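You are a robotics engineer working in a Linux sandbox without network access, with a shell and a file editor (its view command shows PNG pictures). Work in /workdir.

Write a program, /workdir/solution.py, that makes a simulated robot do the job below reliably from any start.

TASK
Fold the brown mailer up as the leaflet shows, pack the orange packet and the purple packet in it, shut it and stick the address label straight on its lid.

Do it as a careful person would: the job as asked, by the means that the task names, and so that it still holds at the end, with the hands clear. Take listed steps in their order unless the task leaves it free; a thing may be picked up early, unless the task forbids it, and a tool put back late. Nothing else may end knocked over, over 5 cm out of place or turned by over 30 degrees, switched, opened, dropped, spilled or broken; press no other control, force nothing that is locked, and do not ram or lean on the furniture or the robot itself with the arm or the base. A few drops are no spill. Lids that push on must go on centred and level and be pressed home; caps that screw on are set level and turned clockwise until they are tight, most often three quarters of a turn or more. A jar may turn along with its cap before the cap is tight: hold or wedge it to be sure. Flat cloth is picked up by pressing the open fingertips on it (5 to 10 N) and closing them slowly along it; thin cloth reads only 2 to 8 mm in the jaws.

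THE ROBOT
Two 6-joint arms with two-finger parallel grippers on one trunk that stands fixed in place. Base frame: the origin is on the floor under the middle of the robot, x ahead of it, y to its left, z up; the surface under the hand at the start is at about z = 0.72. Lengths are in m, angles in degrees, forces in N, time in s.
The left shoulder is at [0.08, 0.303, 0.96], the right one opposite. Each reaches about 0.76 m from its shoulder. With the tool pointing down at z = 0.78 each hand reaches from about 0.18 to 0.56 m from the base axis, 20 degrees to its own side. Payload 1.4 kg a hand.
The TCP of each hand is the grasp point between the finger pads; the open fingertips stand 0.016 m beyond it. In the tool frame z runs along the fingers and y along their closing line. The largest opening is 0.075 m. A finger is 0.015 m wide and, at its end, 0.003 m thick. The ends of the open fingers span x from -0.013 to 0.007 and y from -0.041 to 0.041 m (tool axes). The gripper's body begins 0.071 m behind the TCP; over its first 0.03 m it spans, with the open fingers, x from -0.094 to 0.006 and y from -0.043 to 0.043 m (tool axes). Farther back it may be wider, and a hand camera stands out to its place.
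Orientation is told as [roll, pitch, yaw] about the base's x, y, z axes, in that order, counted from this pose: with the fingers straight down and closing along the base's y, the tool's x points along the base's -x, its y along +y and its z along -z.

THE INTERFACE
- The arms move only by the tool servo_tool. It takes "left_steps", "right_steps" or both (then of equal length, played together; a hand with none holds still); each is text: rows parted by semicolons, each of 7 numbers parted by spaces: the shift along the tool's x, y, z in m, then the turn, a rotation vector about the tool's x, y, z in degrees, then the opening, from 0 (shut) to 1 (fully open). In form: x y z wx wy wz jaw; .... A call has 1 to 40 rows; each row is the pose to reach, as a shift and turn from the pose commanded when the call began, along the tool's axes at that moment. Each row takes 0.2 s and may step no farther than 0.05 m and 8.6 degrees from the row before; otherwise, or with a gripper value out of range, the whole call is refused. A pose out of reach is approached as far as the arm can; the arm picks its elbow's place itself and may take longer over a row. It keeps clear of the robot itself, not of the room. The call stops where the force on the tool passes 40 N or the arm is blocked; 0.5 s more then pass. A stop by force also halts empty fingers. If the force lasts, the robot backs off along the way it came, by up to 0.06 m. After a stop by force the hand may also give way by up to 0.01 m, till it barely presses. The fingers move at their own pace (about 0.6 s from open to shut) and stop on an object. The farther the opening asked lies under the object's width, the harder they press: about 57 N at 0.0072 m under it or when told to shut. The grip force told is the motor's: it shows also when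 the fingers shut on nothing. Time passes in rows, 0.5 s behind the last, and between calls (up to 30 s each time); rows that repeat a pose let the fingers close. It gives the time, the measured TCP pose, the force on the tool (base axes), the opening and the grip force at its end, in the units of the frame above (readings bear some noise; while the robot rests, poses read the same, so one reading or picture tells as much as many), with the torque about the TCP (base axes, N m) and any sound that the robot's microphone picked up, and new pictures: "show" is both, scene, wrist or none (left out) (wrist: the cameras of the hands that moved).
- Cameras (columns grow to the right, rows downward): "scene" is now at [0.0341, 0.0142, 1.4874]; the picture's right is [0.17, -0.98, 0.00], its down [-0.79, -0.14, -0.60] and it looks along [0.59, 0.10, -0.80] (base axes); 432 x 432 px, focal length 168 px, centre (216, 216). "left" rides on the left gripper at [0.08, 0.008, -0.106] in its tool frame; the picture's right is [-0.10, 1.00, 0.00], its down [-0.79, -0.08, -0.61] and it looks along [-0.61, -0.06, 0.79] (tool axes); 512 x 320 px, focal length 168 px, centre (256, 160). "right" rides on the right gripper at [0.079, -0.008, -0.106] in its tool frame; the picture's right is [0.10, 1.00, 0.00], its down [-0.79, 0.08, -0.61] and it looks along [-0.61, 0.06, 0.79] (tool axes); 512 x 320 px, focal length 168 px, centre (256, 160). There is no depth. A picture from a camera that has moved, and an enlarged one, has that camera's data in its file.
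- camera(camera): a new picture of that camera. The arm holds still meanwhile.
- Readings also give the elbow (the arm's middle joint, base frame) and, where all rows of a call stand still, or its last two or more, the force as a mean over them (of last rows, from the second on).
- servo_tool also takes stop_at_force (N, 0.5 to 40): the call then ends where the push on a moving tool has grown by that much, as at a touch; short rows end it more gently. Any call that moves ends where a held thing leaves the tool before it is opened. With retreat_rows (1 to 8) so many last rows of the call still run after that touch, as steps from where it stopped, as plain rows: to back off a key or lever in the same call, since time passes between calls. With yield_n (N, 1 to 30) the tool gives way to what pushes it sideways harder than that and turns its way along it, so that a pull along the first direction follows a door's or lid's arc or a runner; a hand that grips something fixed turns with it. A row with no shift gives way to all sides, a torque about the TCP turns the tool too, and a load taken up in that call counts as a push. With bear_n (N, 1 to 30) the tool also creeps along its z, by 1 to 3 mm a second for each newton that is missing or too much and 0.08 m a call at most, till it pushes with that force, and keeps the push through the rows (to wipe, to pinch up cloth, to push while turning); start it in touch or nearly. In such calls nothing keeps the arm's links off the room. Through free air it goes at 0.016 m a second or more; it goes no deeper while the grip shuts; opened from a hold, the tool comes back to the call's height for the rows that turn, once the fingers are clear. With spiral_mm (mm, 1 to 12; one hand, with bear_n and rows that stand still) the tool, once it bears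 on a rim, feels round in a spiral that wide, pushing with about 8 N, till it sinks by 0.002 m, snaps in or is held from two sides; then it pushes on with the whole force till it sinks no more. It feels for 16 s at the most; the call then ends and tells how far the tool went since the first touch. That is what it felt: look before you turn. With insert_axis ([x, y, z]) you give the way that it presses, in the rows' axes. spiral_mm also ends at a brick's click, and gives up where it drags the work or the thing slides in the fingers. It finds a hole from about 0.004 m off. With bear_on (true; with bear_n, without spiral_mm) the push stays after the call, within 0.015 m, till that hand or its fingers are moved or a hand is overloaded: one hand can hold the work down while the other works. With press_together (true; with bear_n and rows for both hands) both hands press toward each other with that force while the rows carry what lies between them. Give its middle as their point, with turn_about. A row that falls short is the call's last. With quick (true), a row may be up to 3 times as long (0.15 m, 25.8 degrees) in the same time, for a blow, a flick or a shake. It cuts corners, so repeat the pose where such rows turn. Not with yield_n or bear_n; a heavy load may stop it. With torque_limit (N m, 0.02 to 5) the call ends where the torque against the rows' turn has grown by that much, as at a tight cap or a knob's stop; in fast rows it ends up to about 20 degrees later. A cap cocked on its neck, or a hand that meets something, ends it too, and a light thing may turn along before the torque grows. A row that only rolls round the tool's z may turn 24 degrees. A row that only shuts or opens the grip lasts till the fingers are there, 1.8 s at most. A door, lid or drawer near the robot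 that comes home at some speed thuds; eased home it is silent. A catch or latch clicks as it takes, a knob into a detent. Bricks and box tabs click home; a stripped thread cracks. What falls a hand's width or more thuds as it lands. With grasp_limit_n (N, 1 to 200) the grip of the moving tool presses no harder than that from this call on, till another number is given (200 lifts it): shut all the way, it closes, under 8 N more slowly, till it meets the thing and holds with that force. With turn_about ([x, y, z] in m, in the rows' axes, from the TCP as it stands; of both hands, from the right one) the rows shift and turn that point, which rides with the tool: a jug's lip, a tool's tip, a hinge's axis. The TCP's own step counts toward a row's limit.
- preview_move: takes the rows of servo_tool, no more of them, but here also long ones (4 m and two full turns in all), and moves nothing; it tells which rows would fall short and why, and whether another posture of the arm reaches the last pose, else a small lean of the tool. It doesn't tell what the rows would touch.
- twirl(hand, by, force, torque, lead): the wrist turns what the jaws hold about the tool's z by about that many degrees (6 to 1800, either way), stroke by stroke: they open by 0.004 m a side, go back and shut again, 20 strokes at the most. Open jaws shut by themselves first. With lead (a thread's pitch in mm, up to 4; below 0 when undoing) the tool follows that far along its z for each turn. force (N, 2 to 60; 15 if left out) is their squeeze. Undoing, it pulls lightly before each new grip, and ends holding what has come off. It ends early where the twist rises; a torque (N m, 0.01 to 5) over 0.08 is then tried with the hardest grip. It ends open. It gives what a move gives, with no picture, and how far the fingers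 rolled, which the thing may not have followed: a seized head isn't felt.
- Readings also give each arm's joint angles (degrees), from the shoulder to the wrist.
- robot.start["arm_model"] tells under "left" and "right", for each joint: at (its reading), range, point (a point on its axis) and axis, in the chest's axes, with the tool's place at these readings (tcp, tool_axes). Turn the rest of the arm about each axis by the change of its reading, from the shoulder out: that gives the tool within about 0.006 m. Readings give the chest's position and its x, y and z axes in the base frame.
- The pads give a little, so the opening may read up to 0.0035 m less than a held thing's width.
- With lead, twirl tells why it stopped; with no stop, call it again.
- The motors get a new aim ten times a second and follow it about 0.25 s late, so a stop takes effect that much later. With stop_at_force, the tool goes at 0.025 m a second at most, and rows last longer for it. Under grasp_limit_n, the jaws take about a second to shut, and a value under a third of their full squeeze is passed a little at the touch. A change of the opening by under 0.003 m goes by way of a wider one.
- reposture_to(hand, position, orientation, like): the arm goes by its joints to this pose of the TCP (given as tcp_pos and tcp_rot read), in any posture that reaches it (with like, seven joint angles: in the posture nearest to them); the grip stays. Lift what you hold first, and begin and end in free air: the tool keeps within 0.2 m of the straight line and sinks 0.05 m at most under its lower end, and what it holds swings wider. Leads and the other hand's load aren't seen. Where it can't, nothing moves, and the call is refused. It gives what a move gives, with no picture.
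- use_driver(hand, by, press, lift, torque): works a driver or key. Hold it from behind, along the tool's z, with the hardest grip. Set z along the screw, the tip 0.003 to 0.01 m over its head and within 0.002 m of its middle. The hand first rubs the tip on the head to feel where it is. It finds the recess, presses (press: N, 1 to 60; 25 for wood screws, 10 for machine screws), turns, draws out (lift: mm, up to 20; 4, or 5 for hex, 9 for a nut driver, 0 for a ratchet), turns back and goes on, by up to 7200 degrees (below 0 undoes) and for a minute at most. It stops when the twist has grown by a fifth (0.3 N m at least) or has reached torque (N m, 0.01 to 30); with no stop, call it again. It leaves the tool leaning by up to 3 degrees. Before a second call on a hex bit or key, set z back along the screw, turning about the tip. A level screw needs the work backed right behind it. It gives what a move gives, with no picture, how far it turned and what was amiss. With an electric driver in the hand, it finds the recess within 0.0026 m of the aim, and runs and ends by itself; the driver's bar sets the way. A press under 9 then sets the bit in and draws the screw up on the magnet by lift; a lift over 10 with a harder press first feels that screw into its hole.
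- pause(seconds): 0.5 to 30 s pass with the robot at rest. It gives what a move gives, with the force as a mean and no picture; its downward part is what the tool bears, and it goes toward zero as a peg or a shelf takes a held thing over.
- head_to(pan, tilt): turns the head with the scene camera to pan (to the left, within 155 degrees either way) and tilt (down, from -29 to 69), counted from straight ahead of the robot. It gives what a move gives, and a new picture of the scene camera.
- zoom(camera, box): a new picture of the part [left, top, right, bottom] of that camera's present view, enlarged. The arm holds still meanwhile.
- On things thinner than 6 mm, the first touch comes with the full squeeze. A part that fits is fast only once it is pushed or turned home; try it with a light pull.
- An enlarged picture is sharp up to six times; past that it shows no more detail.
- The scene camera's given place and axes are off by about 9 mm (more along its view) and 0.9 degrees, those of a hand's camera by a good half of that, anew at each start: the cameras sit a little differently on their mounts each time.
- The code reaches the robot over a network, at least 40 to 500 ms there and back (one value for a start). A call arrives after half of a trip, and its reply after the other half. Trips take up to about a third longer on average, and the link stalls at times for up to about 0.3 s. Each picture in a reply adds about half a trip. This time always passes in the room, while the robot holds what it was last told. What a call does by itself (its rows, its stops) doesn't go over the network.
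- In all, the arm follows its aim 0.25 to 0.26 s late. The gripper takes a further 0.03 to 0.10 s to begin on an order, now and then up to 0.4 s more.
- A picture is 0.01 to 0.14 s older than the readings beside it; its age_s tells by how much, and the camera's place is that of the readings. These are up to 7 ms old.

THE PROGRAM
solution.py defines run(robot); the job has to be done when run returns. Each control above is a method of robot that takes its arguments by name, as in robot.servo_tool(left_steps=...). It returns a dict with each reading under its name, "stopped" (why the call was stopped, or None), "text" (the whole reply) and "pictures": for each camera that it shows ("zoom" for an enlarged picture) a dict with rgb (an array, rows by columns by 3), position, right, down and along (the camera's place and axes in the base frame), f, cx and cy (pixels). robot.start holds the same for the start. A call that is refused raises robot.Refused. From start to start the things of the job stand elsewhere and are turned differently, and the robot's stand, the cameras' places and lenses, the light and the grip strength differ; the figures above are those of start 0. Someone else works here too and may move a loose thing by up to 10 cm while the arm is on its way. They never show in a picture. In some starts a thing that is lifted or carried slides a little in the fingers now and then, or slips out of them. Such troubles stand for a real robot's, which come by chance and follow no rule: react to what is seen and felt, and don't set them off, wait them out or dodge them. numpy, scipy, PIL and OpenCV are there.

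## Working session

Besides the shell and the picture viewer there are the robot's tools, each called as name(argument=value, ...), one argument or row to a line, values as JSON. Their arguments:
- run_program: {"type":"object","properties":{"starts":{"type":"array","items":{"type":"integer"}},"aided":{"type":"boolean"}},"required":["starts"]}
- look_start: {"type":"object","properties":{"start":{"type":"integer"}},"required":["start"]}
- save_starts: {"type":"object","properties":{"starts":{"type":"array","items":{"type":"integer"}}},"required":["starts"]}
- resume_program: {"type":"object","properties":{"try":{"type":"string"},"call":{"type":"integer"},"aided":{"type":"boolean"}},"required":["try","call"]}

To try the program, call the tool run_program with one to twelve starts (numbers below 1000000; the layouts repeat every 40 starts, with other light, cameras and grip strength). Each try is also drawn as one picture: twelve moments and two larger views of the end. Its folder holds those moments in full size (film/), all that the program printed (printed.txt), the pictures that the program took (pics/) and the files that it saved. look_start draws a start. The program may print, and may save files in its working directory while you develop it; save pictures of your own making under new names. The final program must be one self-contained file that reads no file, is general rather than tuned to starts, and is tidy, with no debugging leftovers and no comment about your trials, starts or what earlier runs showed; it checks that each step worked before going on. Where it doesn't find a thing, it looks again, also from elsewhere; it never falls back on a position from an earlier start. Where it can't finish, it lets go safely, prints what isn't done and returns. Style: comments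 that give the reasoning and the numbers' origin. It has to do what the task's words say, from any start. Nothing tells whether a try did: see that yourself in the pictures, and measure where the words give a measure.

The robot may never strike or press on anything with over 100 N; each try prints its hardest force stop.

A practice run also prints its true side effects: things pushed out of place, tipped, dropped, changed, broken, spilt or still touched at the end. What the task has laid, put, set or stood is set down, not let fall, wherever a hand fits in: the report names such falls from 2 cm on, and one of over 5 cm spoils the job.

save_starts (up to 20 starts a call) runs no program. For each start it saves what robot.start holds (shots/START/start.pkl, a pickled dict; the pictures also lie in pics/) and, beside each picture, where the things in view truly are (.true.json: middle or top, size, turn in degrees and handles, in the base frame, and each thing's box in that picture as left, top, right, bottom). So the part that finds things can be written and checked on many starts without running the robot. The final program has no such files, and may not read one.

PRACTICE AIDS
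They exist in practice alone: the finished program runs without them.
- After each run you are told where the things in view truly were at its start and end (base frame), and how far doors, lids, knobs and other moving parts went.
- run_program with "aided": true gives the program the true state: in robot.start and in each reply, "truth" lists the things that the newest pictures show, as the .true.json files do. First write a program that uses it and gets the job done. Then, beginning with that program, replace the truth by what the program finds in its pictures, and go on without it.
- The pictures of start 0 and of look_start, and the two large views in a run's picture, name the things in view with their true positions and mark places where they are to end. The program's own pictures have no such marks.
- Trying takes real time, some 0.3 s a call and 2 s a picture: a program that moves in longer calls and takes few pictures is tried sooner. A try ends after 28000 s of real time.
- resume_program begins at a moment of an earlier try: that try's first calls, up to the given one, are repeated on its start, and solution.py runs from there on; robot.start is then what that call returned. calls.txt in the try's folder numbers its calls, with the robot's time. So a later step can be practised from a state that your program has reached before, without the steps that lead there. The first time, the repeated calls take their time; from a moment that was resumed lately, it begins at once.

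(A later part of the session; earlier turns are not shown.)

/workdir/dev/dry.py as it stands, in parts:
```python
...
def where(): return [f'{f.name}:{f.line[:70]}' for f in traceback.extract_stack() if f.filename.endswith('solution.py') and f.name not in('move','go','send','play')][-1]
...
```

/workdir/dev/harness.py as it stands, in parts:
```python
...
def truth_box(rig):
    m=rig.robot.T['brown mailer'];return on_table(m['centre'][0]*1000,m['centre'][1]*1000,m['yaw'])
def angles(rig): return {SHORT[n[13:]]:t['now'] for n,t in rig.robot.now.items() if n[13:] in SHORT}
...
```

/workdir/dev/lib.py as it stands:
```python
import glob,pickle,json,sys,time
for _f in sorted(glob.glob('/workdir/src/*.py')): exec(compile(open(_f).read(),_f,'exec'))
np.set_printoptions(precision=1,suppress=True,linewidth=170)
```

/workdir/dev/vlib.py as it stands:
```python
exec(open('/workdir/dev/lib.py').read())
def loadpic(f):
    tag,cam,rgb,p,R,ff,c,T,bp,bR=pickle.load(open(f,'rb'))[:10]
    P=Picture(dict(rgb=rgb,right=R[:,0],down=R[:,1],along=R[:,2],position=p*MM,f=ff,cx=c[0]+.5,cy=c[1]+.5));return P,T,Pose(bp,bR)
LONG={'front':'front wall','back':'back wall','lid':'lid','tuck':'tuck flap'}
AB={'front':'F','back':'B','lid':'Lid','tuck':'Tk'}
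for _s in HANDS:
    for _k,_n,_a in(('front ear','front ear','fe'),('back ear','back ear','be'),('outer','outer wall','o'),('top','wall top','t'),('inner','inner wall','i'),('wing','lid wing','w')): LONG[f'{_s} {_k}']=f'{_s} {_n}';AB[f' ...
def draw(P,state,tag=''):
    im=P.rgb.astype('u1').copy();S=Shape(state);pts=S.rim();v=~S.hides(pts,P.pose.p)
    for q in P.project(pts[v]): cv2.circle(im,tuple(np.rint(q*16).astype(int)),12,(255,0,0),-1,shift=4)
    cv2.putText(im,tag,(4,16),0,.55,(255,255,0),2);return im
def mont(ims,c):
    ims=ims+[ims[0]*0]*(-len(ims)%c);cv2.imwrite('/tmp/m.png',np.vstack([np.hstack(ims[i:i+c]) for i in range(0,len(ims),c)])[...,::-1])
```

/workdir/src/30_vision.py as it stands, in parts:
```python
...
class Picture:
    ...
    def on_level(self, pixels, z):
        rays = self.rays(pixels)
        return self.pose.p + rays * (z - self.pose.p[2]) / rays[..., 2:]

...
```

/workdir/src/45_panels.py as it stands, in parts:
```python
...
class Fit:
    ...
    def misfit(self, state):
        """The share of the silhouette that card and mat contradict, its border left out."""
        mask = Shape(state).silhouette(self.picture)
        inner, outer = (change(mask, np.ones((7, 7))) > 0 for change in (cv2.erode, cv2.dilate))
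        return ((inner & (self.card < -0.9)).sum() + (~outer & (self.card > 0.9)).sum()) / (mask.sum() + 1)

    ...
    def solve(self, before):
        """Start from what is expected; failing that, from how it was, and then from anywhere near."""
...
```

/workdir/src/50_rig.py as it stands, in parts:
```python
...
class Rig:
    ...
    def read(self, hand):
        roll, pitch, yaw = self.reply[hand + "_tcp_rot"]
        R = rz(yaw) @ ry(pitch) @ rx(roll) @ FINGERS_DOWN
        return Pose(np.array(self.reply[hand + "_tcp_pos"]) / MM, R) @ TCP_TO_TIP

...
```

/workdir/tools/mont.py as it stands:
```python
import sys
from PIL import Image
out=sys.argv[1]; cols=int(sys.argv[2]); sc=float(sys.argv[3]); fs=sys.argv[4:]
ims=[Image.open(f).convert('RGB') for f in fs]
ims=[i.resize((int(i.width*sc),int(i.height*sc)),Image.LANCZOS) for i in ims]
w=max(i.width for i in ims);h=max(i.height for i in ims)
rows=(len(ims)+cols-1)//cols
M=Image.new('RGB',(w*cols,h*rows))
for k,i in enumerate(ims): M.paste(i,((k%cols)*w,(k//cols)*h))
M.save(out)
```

View /tmp/m.png

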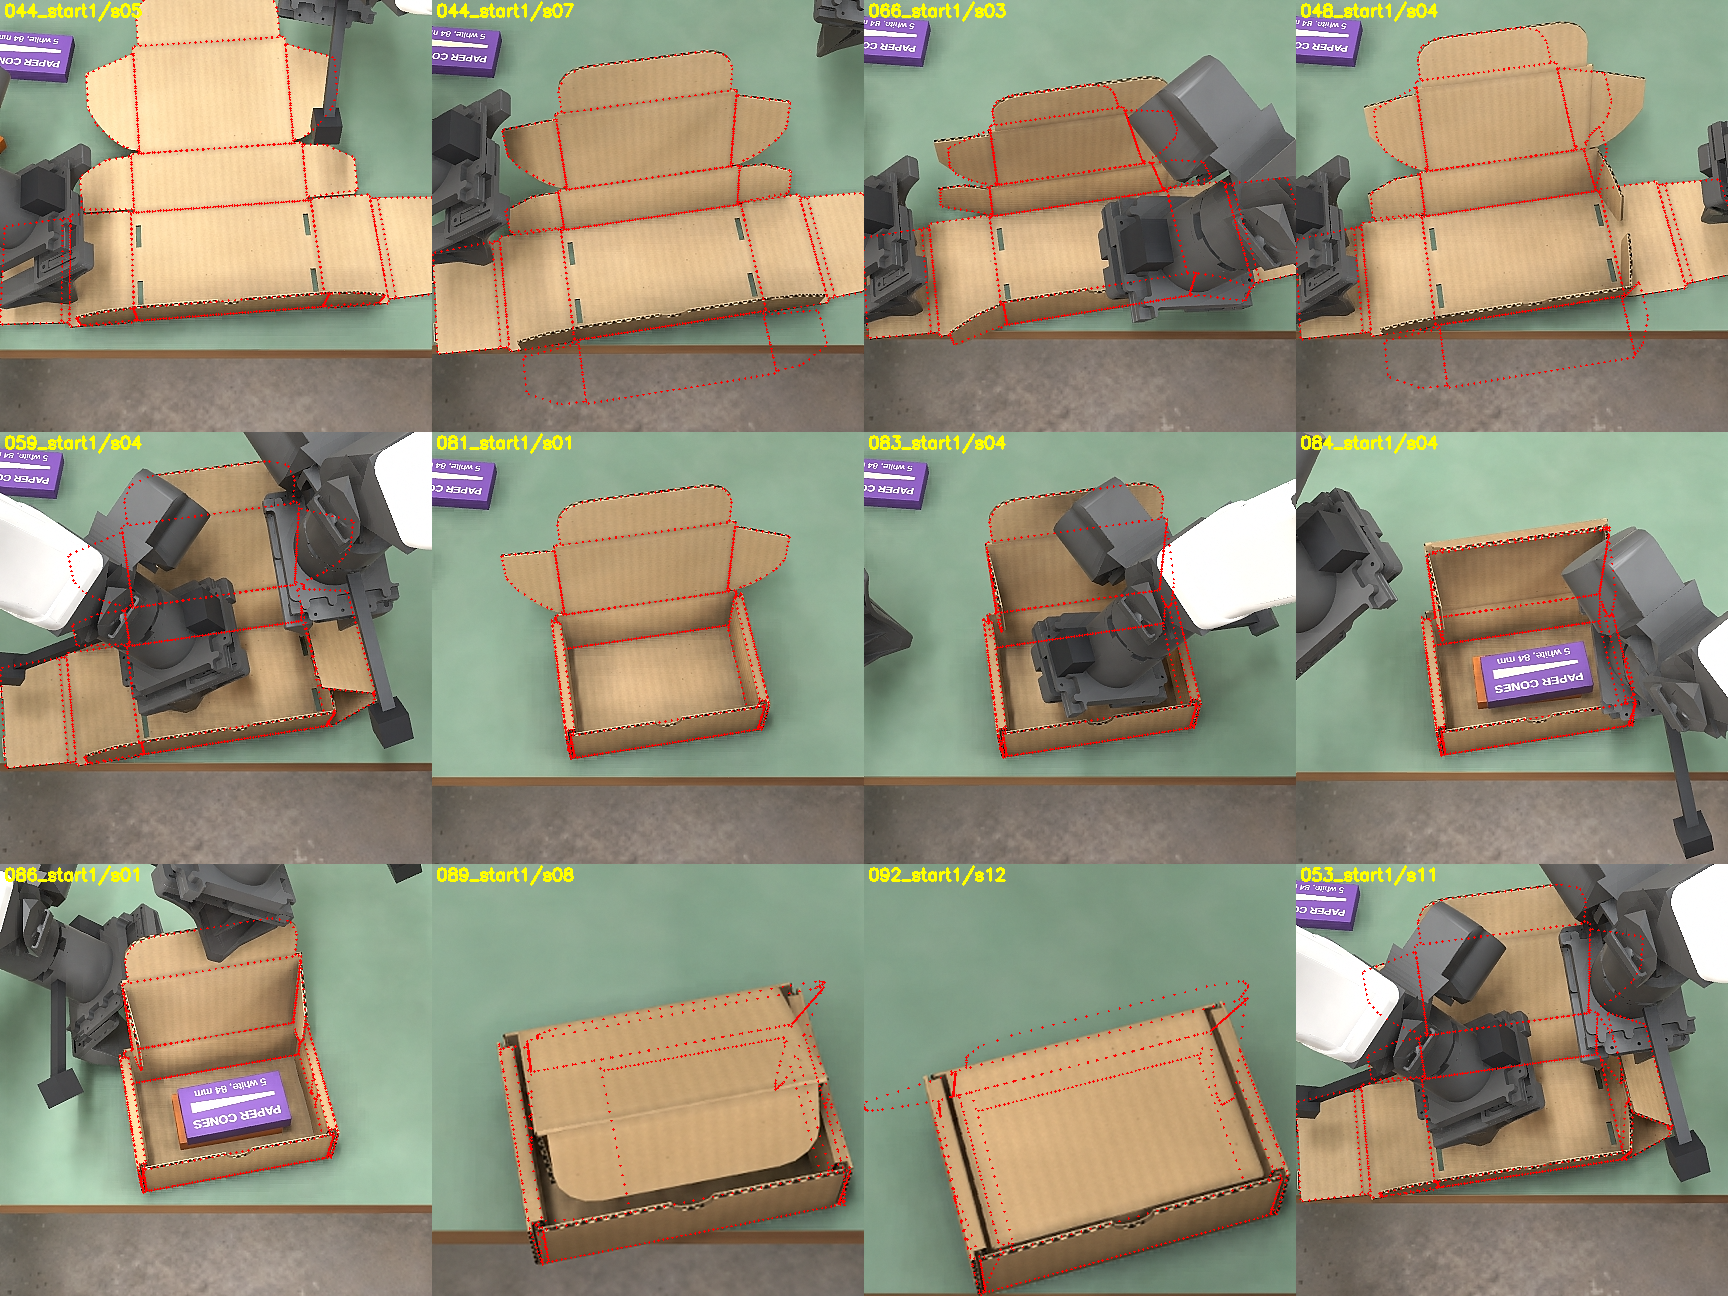

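```bash
cd /workdir; cat > /tmp/c.py <<'E'
exec(open('/workdir/dev/vlib.py').read())
ims=[];rng=np.random.default_rng(0)
for f,wide in (('044_start1/s05',{'back':15}),('044_start1/s07',{'back':60}),('066_start1/s03',{'front':80}),('048_start1/s04',{'right front ear':90,'right back ear':90}),('059_start1/s04',{'right outer':45,'right top':40,'right inner':10}),('081_start1/s01',{'left wing':90}),('083_start1/s04',{'left wing':80}),('084_start1/s04',{'lid':36,'tuck':26}),('086_start1/s01',{'lid':36,'tuck':26}),('089_start1/s08',{'lid':50,'tuck':40}),('092_start1/s12',{'lid':90,'tuck':88}),('053_start1/s11',{'right outer':45,'right top':40,'right inner':10})):
    P,T,B=loadpic(f'runs/{f}.pkl');n=int(f[:3])
    tr=np.array([T.get('brown mailer '+LONG[k],{'now':np.nan})['now'] for k in FOLDS],float)
    ex=np.r_[B.p[:2],B.yaw,np.where(np.isnan(tr),[85 if k in('front','back') else 0 if k in('lid','tuck') else 92*(n>82) if 'wing' in k else 90*(n>80) for k in FOLDS],tr)]
    sp=np.r_[10,10,10,np.full(16,4.)];ex+=rng.normal(size=19)*np.r_[4,4,4,np.full(16,2)];bf=ex.copy()
    for k,v in wide.items(): i=3+FOLDS.index(k);sp[i]=30;ex[i]=v;bf[i]=0
    g=np.stack(np.meshgrid(np.arange(432),np.arange(432)),-1);card=P.card*(P.on_level(g,720)[...,0]>306)
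    t=time.time();F=Fit(P,card,ex,sp);st=F.solve(bf);m=T.get('brown mailer')
    print(f,f'{time.time()-t:.1f}s mis {F.misfit(st):.3f}',st[:3]-np.r_[np.array(m['centre'][:2])*1000,m['yaw']] if m else '',' '.join(f'{AB[k]}={a:.0f}/{b:.0f}~{d:.0f}' for k,a,b,d in zip(FOLDS,st[3:],tr,F.doubt[3:]) if abs(a-b)>3 or k in wide))
    ims.append(draw(P,st,f))
mont(ims,4)
E
python3 /tmp/c.py
```

```text
044_start1/s05 0.9s mis 0.003 [ 2.3 -4.7  0.1] B=21/nan~2 Li=-4/0~3
044_start1/s07 0.9s mis 0.003 [ 4.5 -4.2 -0.6] B=82/78~2 Lid=2/5~2 Lfe=2/-1~2 Lo=4/-0~3
066_start1/s03 0.9s mis 0.003 [ 2.1 -5.2 -0.1] F=89/89~1
048_start1/s04 1.0s mis 0.003 [ 1.9 -4.3 -0.3] Li=-3/1~4 Rfe=79/78~1 Rbe=76/76~1 Rt=3/-0~3 Ri=-3/0~4
059_start1/s04 1.2s mis 0.002 [ 1.3  0.6 -0.4] Rw=7/4~4 Ro=46/52~2 Rt=43/37~14 Ri=13/65~13
081_start1/s01 0.9s mis 0.000 [ 2.2 -4.8 -0.2] Lw=-19/-18~1 Lt=87/80~4 Li=102/99~4
083_start1/s04 0.8s mis 0.000 [ 2.5 -5.1 -0.2] Lw=92/96~1 Lt=92/80~4
084_start1/s04 1.0s mis 0.000 [ 1.8 -4.3 -0. ] Lid=3/4~3 Tk=41/nan~1 Lt=89/80~4
086_start1/s01 1.1s mis 0.000 [ 2.7 -4.5 -0.4] Lid=3/3~5 Tk=-2/-2~4 Li=106/99~4
089_start1/s08 1.1s mis 0.000 [ 1.6 -3.8  0. ] Lid=60/nan~1 Tk=39/nan~7 Lt=85/80~4
092_start1/s12 1.0s mis 0.000 [ 2.3 -5.1 -0.5] Lid=102/nan~15 Tk=88/nan~30 Li=94/99~3
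053_start1/s11 1.2s mis 0.001 [ 1.7 -3.9 -0.3] Lo=4/0~2 Ro=51/51~2 Rt=43/18~14 Ri=40/67~15
```

View /tmp/m.png

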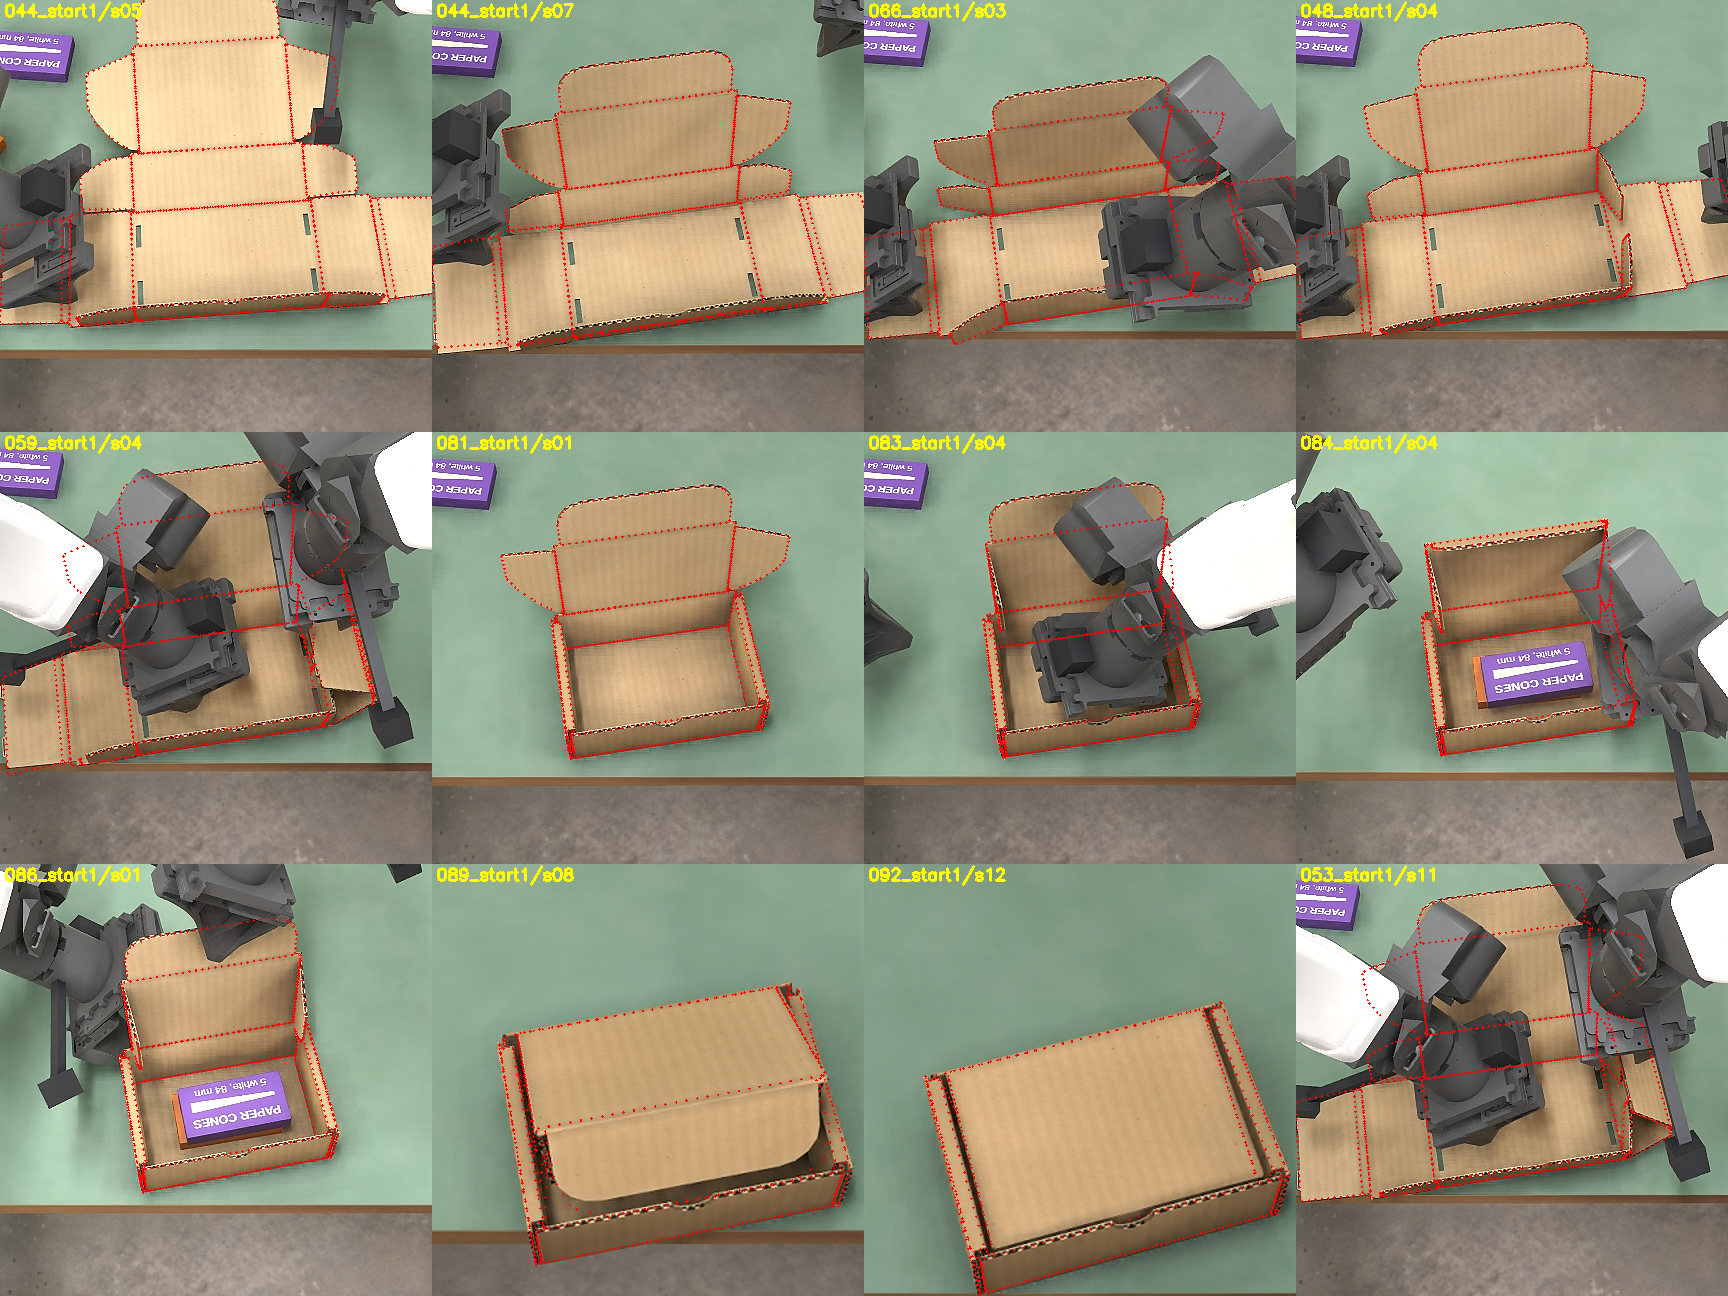

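```bash
cd /workdir/runs; ls 094_start1/pics | head -5; ls 095_start1/pics | tail -4; python3 ../tools/mont.py /tmp/m.png 3 1 $(ls 094_start1/pics/*zoom*.png | head -2) $(ls 095_start1/pics/*zoom*.png | head -2) $(ls 095_start1/pics/*zoom*.png | tail -1) ../shots/1/pics/000_right.png; for r in 036 066 068 074 075; do sed 's/  */ /g; s/\[ /[/g' ${r}_start1/log.txt | cut -c1-130 | grep -v "lag \[" | head -28; done
```

```text
525_zoom.json
525_zoom.png
526_zoom.json
526_zoom.png
527_zoom.json
575_zoom.json
575_zoom.png
577_zoom.json
577_zoom.png
#51 t92 d[-0 0 0] 
#54 t100 shut d[-0 -1 0] |r [51.2 -76. -0.9] e[-4 8 6] F[-4 -3 16] w66.9
#55 t102 leant d[0 3 1] F=15 |r [51.9 -73.4 12.8] e[5 -17 13] F[-3 -1 13] w53.5
#56 t104 off d[0 4 1] F=12 |r [51.5 -80. 16.8] e[1 -1 -1] F[-2 4 -2] w73.8
#60 t110 shut d[0 0 0] |r [51.1 -75.8 -0.9] e[-4 8 6] F[-4 -2 18] w63.4
#61 t112 leant d[0 5 1] F=45 |r [51.5 -68.8 16.1] e[6 -22 19] F[0 -2 13] w52.7
#62 t114 off d[0 7 1] F=19 |r [50.6 -79.3 19.4] e[0 -1 -1] F[-3 4 -2] w73.4
#67 t128 116 d[2 3 2] F=102 |r [36.8 -41.4 41.1] e[-2 -14 0] F[2 -8 4]
#73 t141 140 d[3 4 2] F=136 Lfe=-2 Rfe=-2 |r [40.4 -22.8 28.1] e[-4 -16 2] F[0 -6 6] |l [53.2 22.9 -2.5] e[-26 21 23] F[5 0 27] w3
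#76 t145 off d[4 4 2] F=80 Lfe=-1 Rfe=-1
SAVED front call 77
#81 t159 felt d[-0 -0 0] |r [85.6 200.9 -2.8] e[-3 37 21] F[3 -1 10] |l [37.2 -20.4 -3. ] e[-25 26 19] F[2 -4 27]
#83 t166 50 d[-0 -0 0] B=3 |r [84.6 128.8 114.7] e[0 0 -2] F[-2 5 -1]
#87 t175 seat d[0 1 0] |r [88.1 214.6 66.2] e[-1 1 2] F[2 -5 0]
#92 t193 138 d[-0 -0 0] |r [87.2 -45.7 79.3] e[-1 -1 1] F[-1 1 0] |l [167.1 12.1 -1.3] e[-9 6 9] F[0 1 22]
#95 t199 off d[-0 -0 0] tilt3 |r [148.5 111. 139.1] e[1 2 0] F[0 5 -1]
SAVED back call 96
#107 t220 d[-0 -0 0] B=78 F=80 Lfe=-1 Lid=5 Lw=-12 Rw=1
 ! limit right 5 of 12
#114 t234 7 lag 1.5 d[-0 -0 0] B=144 Lbe=-18 Li=1 Lt=-1 Rbe=-21 Rfe=-1 |r [76.2 5.9 26.1] e[13 -1 10] F[15 2 29]
#116 t237 9 lag -0.4 d[-0 -0 0] B=145 Lbe=-22 Rbe=-25 |r [76.6 4.2 24.1] e[11 2 11] F[15 3 30]
#118 t246 held d[-0 -0 0] Lbe=-42 Rbe=-48 |r [75. 4.1 23.3] e[9 2 10] F[14 3 27]
 ! limit right 8 of 16
#120 t251 off d[-0 -0 0] Lbe=-20 Rbe=-23 |r [140.6 56.5 89. ] e[-1 1 1] F[-2 -8 2]
#125 t262 7 lag 2.5 d[-0 -0 0] B=90 F=146 Lfe=-19 Rfe=-19 |r [49.6 -16.4 28.7] e[-5 2 7] F[2 -4 19]
#127 t265 9 lag 0.6 d[-0 -0 0] F=149 Lfe=-28 Rfe=-28 |r [50. -14.6 26.9] e[-6 4 6] F[0 -2 13]
#129 t274 held d[-0 -0 0] Lfe=-31 Rfe=-31 |r [49.9 -14.2 26.6] e[-6 5 6] F[1 -4 12]
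#131 t278 off d[-0 -0 0] F=89 Lfe=-15 Lid=3 Rfe=-15 |r [48.7 -79.8 100.6] e[-1 0 -1] F[1 2 -3]
#133 t278 d[-0 -0 0] |l [155.1 -4.7 -0.5] e[-22 14 17] F[5 -3 26] w59.8
SAVED walls call 133
#139 t293 most d[1 -0 0] Lbe=-20 Lfe=-15 Li=1 Rbe=104 Rfe=-15 |r [72.7 18.2 17.5] e[2 0 -2] F[1 1 0]
#147 t316 most d[1 -0 0] B=77 Rbe=151 |r [49.3 34. 15.4] e[0 2 0] F[1 -2 2]
#149 t319 off d[1 -0 0] Rbe=88 |r [153.5 27. 64.2] e[1 3 0] F[-1 1 -4]
#154 t337 most d[1 -0 0] F=82 Rfe=152 |r [48.8 -35.8 16.1] e[1 5 1] F[1 0 1]
#156 t341 off d[1 -0 0] Rfe=91 |r [153. -23.1 62.7] e[0 1 -2] F[0 0 -3]
SAVED held call 159
#164 t362 stroke d[0 1 0] Ri=-2 Rt=3 |r [149. 6.1 58.5] e[-1 1 1] F[2 -2 1]
#169 t374 stroke d[0 1 0] Ri=13 Ro=4 Rt=56 |r [158.7 2.2 61.9] e[9 -3 4] F[5 -3 2]
#173 t381 gripped d[0 1 0] Ro=3 Rt=74 |r [141.7 6.6 42.3] e[1 0 0] F[-1 2 1] w2.0
#175 t389 up d[1 1 0] Rbe=90 Ri=-5 Ro=90 Rt=16 |r [73.8 8.1 95.3] e[9 -2 -2] F[6 -6 -6] w2.0
#177 t393 let go d[1 1 0] Rbe=88 Ri=2 Ro=49 Rt=36 |r [123.7 7.9 115.2] e[0 1 -1] F[-3 4 -2] w20.1
#183 t413 righted d[1 2 0] B=81 F=89 Lid=2 Lw=-13 Rw=7 |r [151.3 0.6 125. ] e[1 1 0] F[0 6 -2]
SAVED raised call 183
#186 t418 over d[1 2 0] Rbe=90 Ri=11 Ro=90 Rt=66 |r [71.2 2.4 53.7] e[0 0 2] F[1 -1 5] w69.9
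#188 t420 110 d[1 2 0] Ri=35 Rt=71 |r [65.6 1.5 43.1] e[0 0 2] F[4 -5 2] w45.8
 ! 189 stopped in row 3 (right hand): the held thing left the tool; the commanded pose is now the measured one
#191 t424 150 d[1 4 2] Rbe=89 Rfe=90 Ri=80 Ro=88 Rt=66 |r [71.5 3.7 29.7] e[-1 4 2] F[0 3 2] w29.0
#193 t426 11 d[1 4 2] Ri=106 Ro=89 |r [79.5 3.2 25.1] e[0 3 3] F[0 0 3] w10.3
#195 t428 pinched d[1 4 2] Ri=113 Rt=67 |r [79.9 2.7 23.7] e[0 3 2] F[0 5 2] w8.8
#197 t431 off d[2 4 2] Rbe=88 Ri=64 Ro=52 Rt=40 |r [78.2 -2.3 90.1] e[-1 -2 -2] F[1 0 -3] w30.0
SAVED side call 198
#198 t454 over d[1 1 0] B=85 F=89 Lbe=-19 Lfe=-15 Rbe=90 Rfe=91 Ri=8 Ro=90 Rt=71 Rw=7 |r [64.8 -6.7 55.3] e[0 1 3] F[0 -1 4] w73.5
#200 t456 150 d[1 1 0] Ri=44 Rt=98 |r [69.7 -3.3 26.4] e[-1 8 6] F[2 -3 5] w30.6
#203 t462 pinched d[1 1 0] Rfe=90 Ri=106 Rt=75 |r [81.2 -2.6 24.3] e[2 1 1] F[-2 4 0] w8.8
SAVED pinched call 203
 ! 204 heard: click, click
#205 t466 inner d[1 1 0] Ri=98 Rt=82 |r [91.6 -9.1 20.3] e[-13 7 2] F[0 -1 1] w24.5
#207 t468 down 7 d[1 1 0] |r [92.1 -9.9 19. ] e[-15 12 5] F[-5 2 1] w24.5
#209 t470 down 11 d[2 1 0] |r [93.7 -12.7 16.1] e[-25 21 7] F[-4 0 4] w25.0
#211 t473 down 16 d[2 1 0] |r [95.4 -15. 12.9] e[-37 33 8] F[-8 2 5] w24.8
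#213 t476 off d[2 1 0] Ri=97 |r [79.8 -2.4 89.6] e[0 0 -2] F[0 2 -3] w29.6
SAVED side call 214
#224 t501 most d[-0 -0 0] B=86 F=89 Lbe=105 Lfe=-14 Rbe=89 Rfe=89 Ri=97 Ro=90 Rt=83 |l [71.4 16.6 20.1] e[1 -3 0] F[1 0 3]
#231 t523 most d[-1 0 0] Lbe=151 Lw=-13 |l [49.3 34. 16.8] e[1 -1 0] F[0 0 2]
#233 t526 off d[-1 0 0] |l [152.9 24.6 64.9] e[0 1 0] F[-2 3 -4]
#238 t544 most d[-1 1 0] Lbe=88 Lfe=154 Lid=4 |l [50.3 -34.9 15.3] e[1 4 0] F[1 1 1]
#240 t548 off d[-1 1 0] Lfe=92 |l [152.6 -23.4 65.2] e[0 1 1] F[-3 2 -3]
SAVED held call 240
#245 t562 stroke d[-1 1 0] B=84 Li=-2 Lt=2 |l [148.5 2.1 56.9] e[1 -3 1] F[4 -2 2]
#250 t574 stroke d[-2 1 1] Li=15 Lo=3 Lt=58 |l [157.8 1.5 61.3] e[10 -3 5] F[6 -3 2]
#254 t582 gripped d[-2 1 1] Lo=7 Lt=69 |l [141.1 7.3 41.9] e[1 0 0] F[-2 1 1] w1.8
 ! 255 stopped in row 20 (right hand): the force on the tool passed its limit at 43 N (the readings are from after the stop); the 
EXC AssertionError() [('main', "raise_side(bench,'left')"), ('raise_side', 'bench.go({hand: [(gripping(o, 90 - 0.88 * o), 0, 3 * n
```

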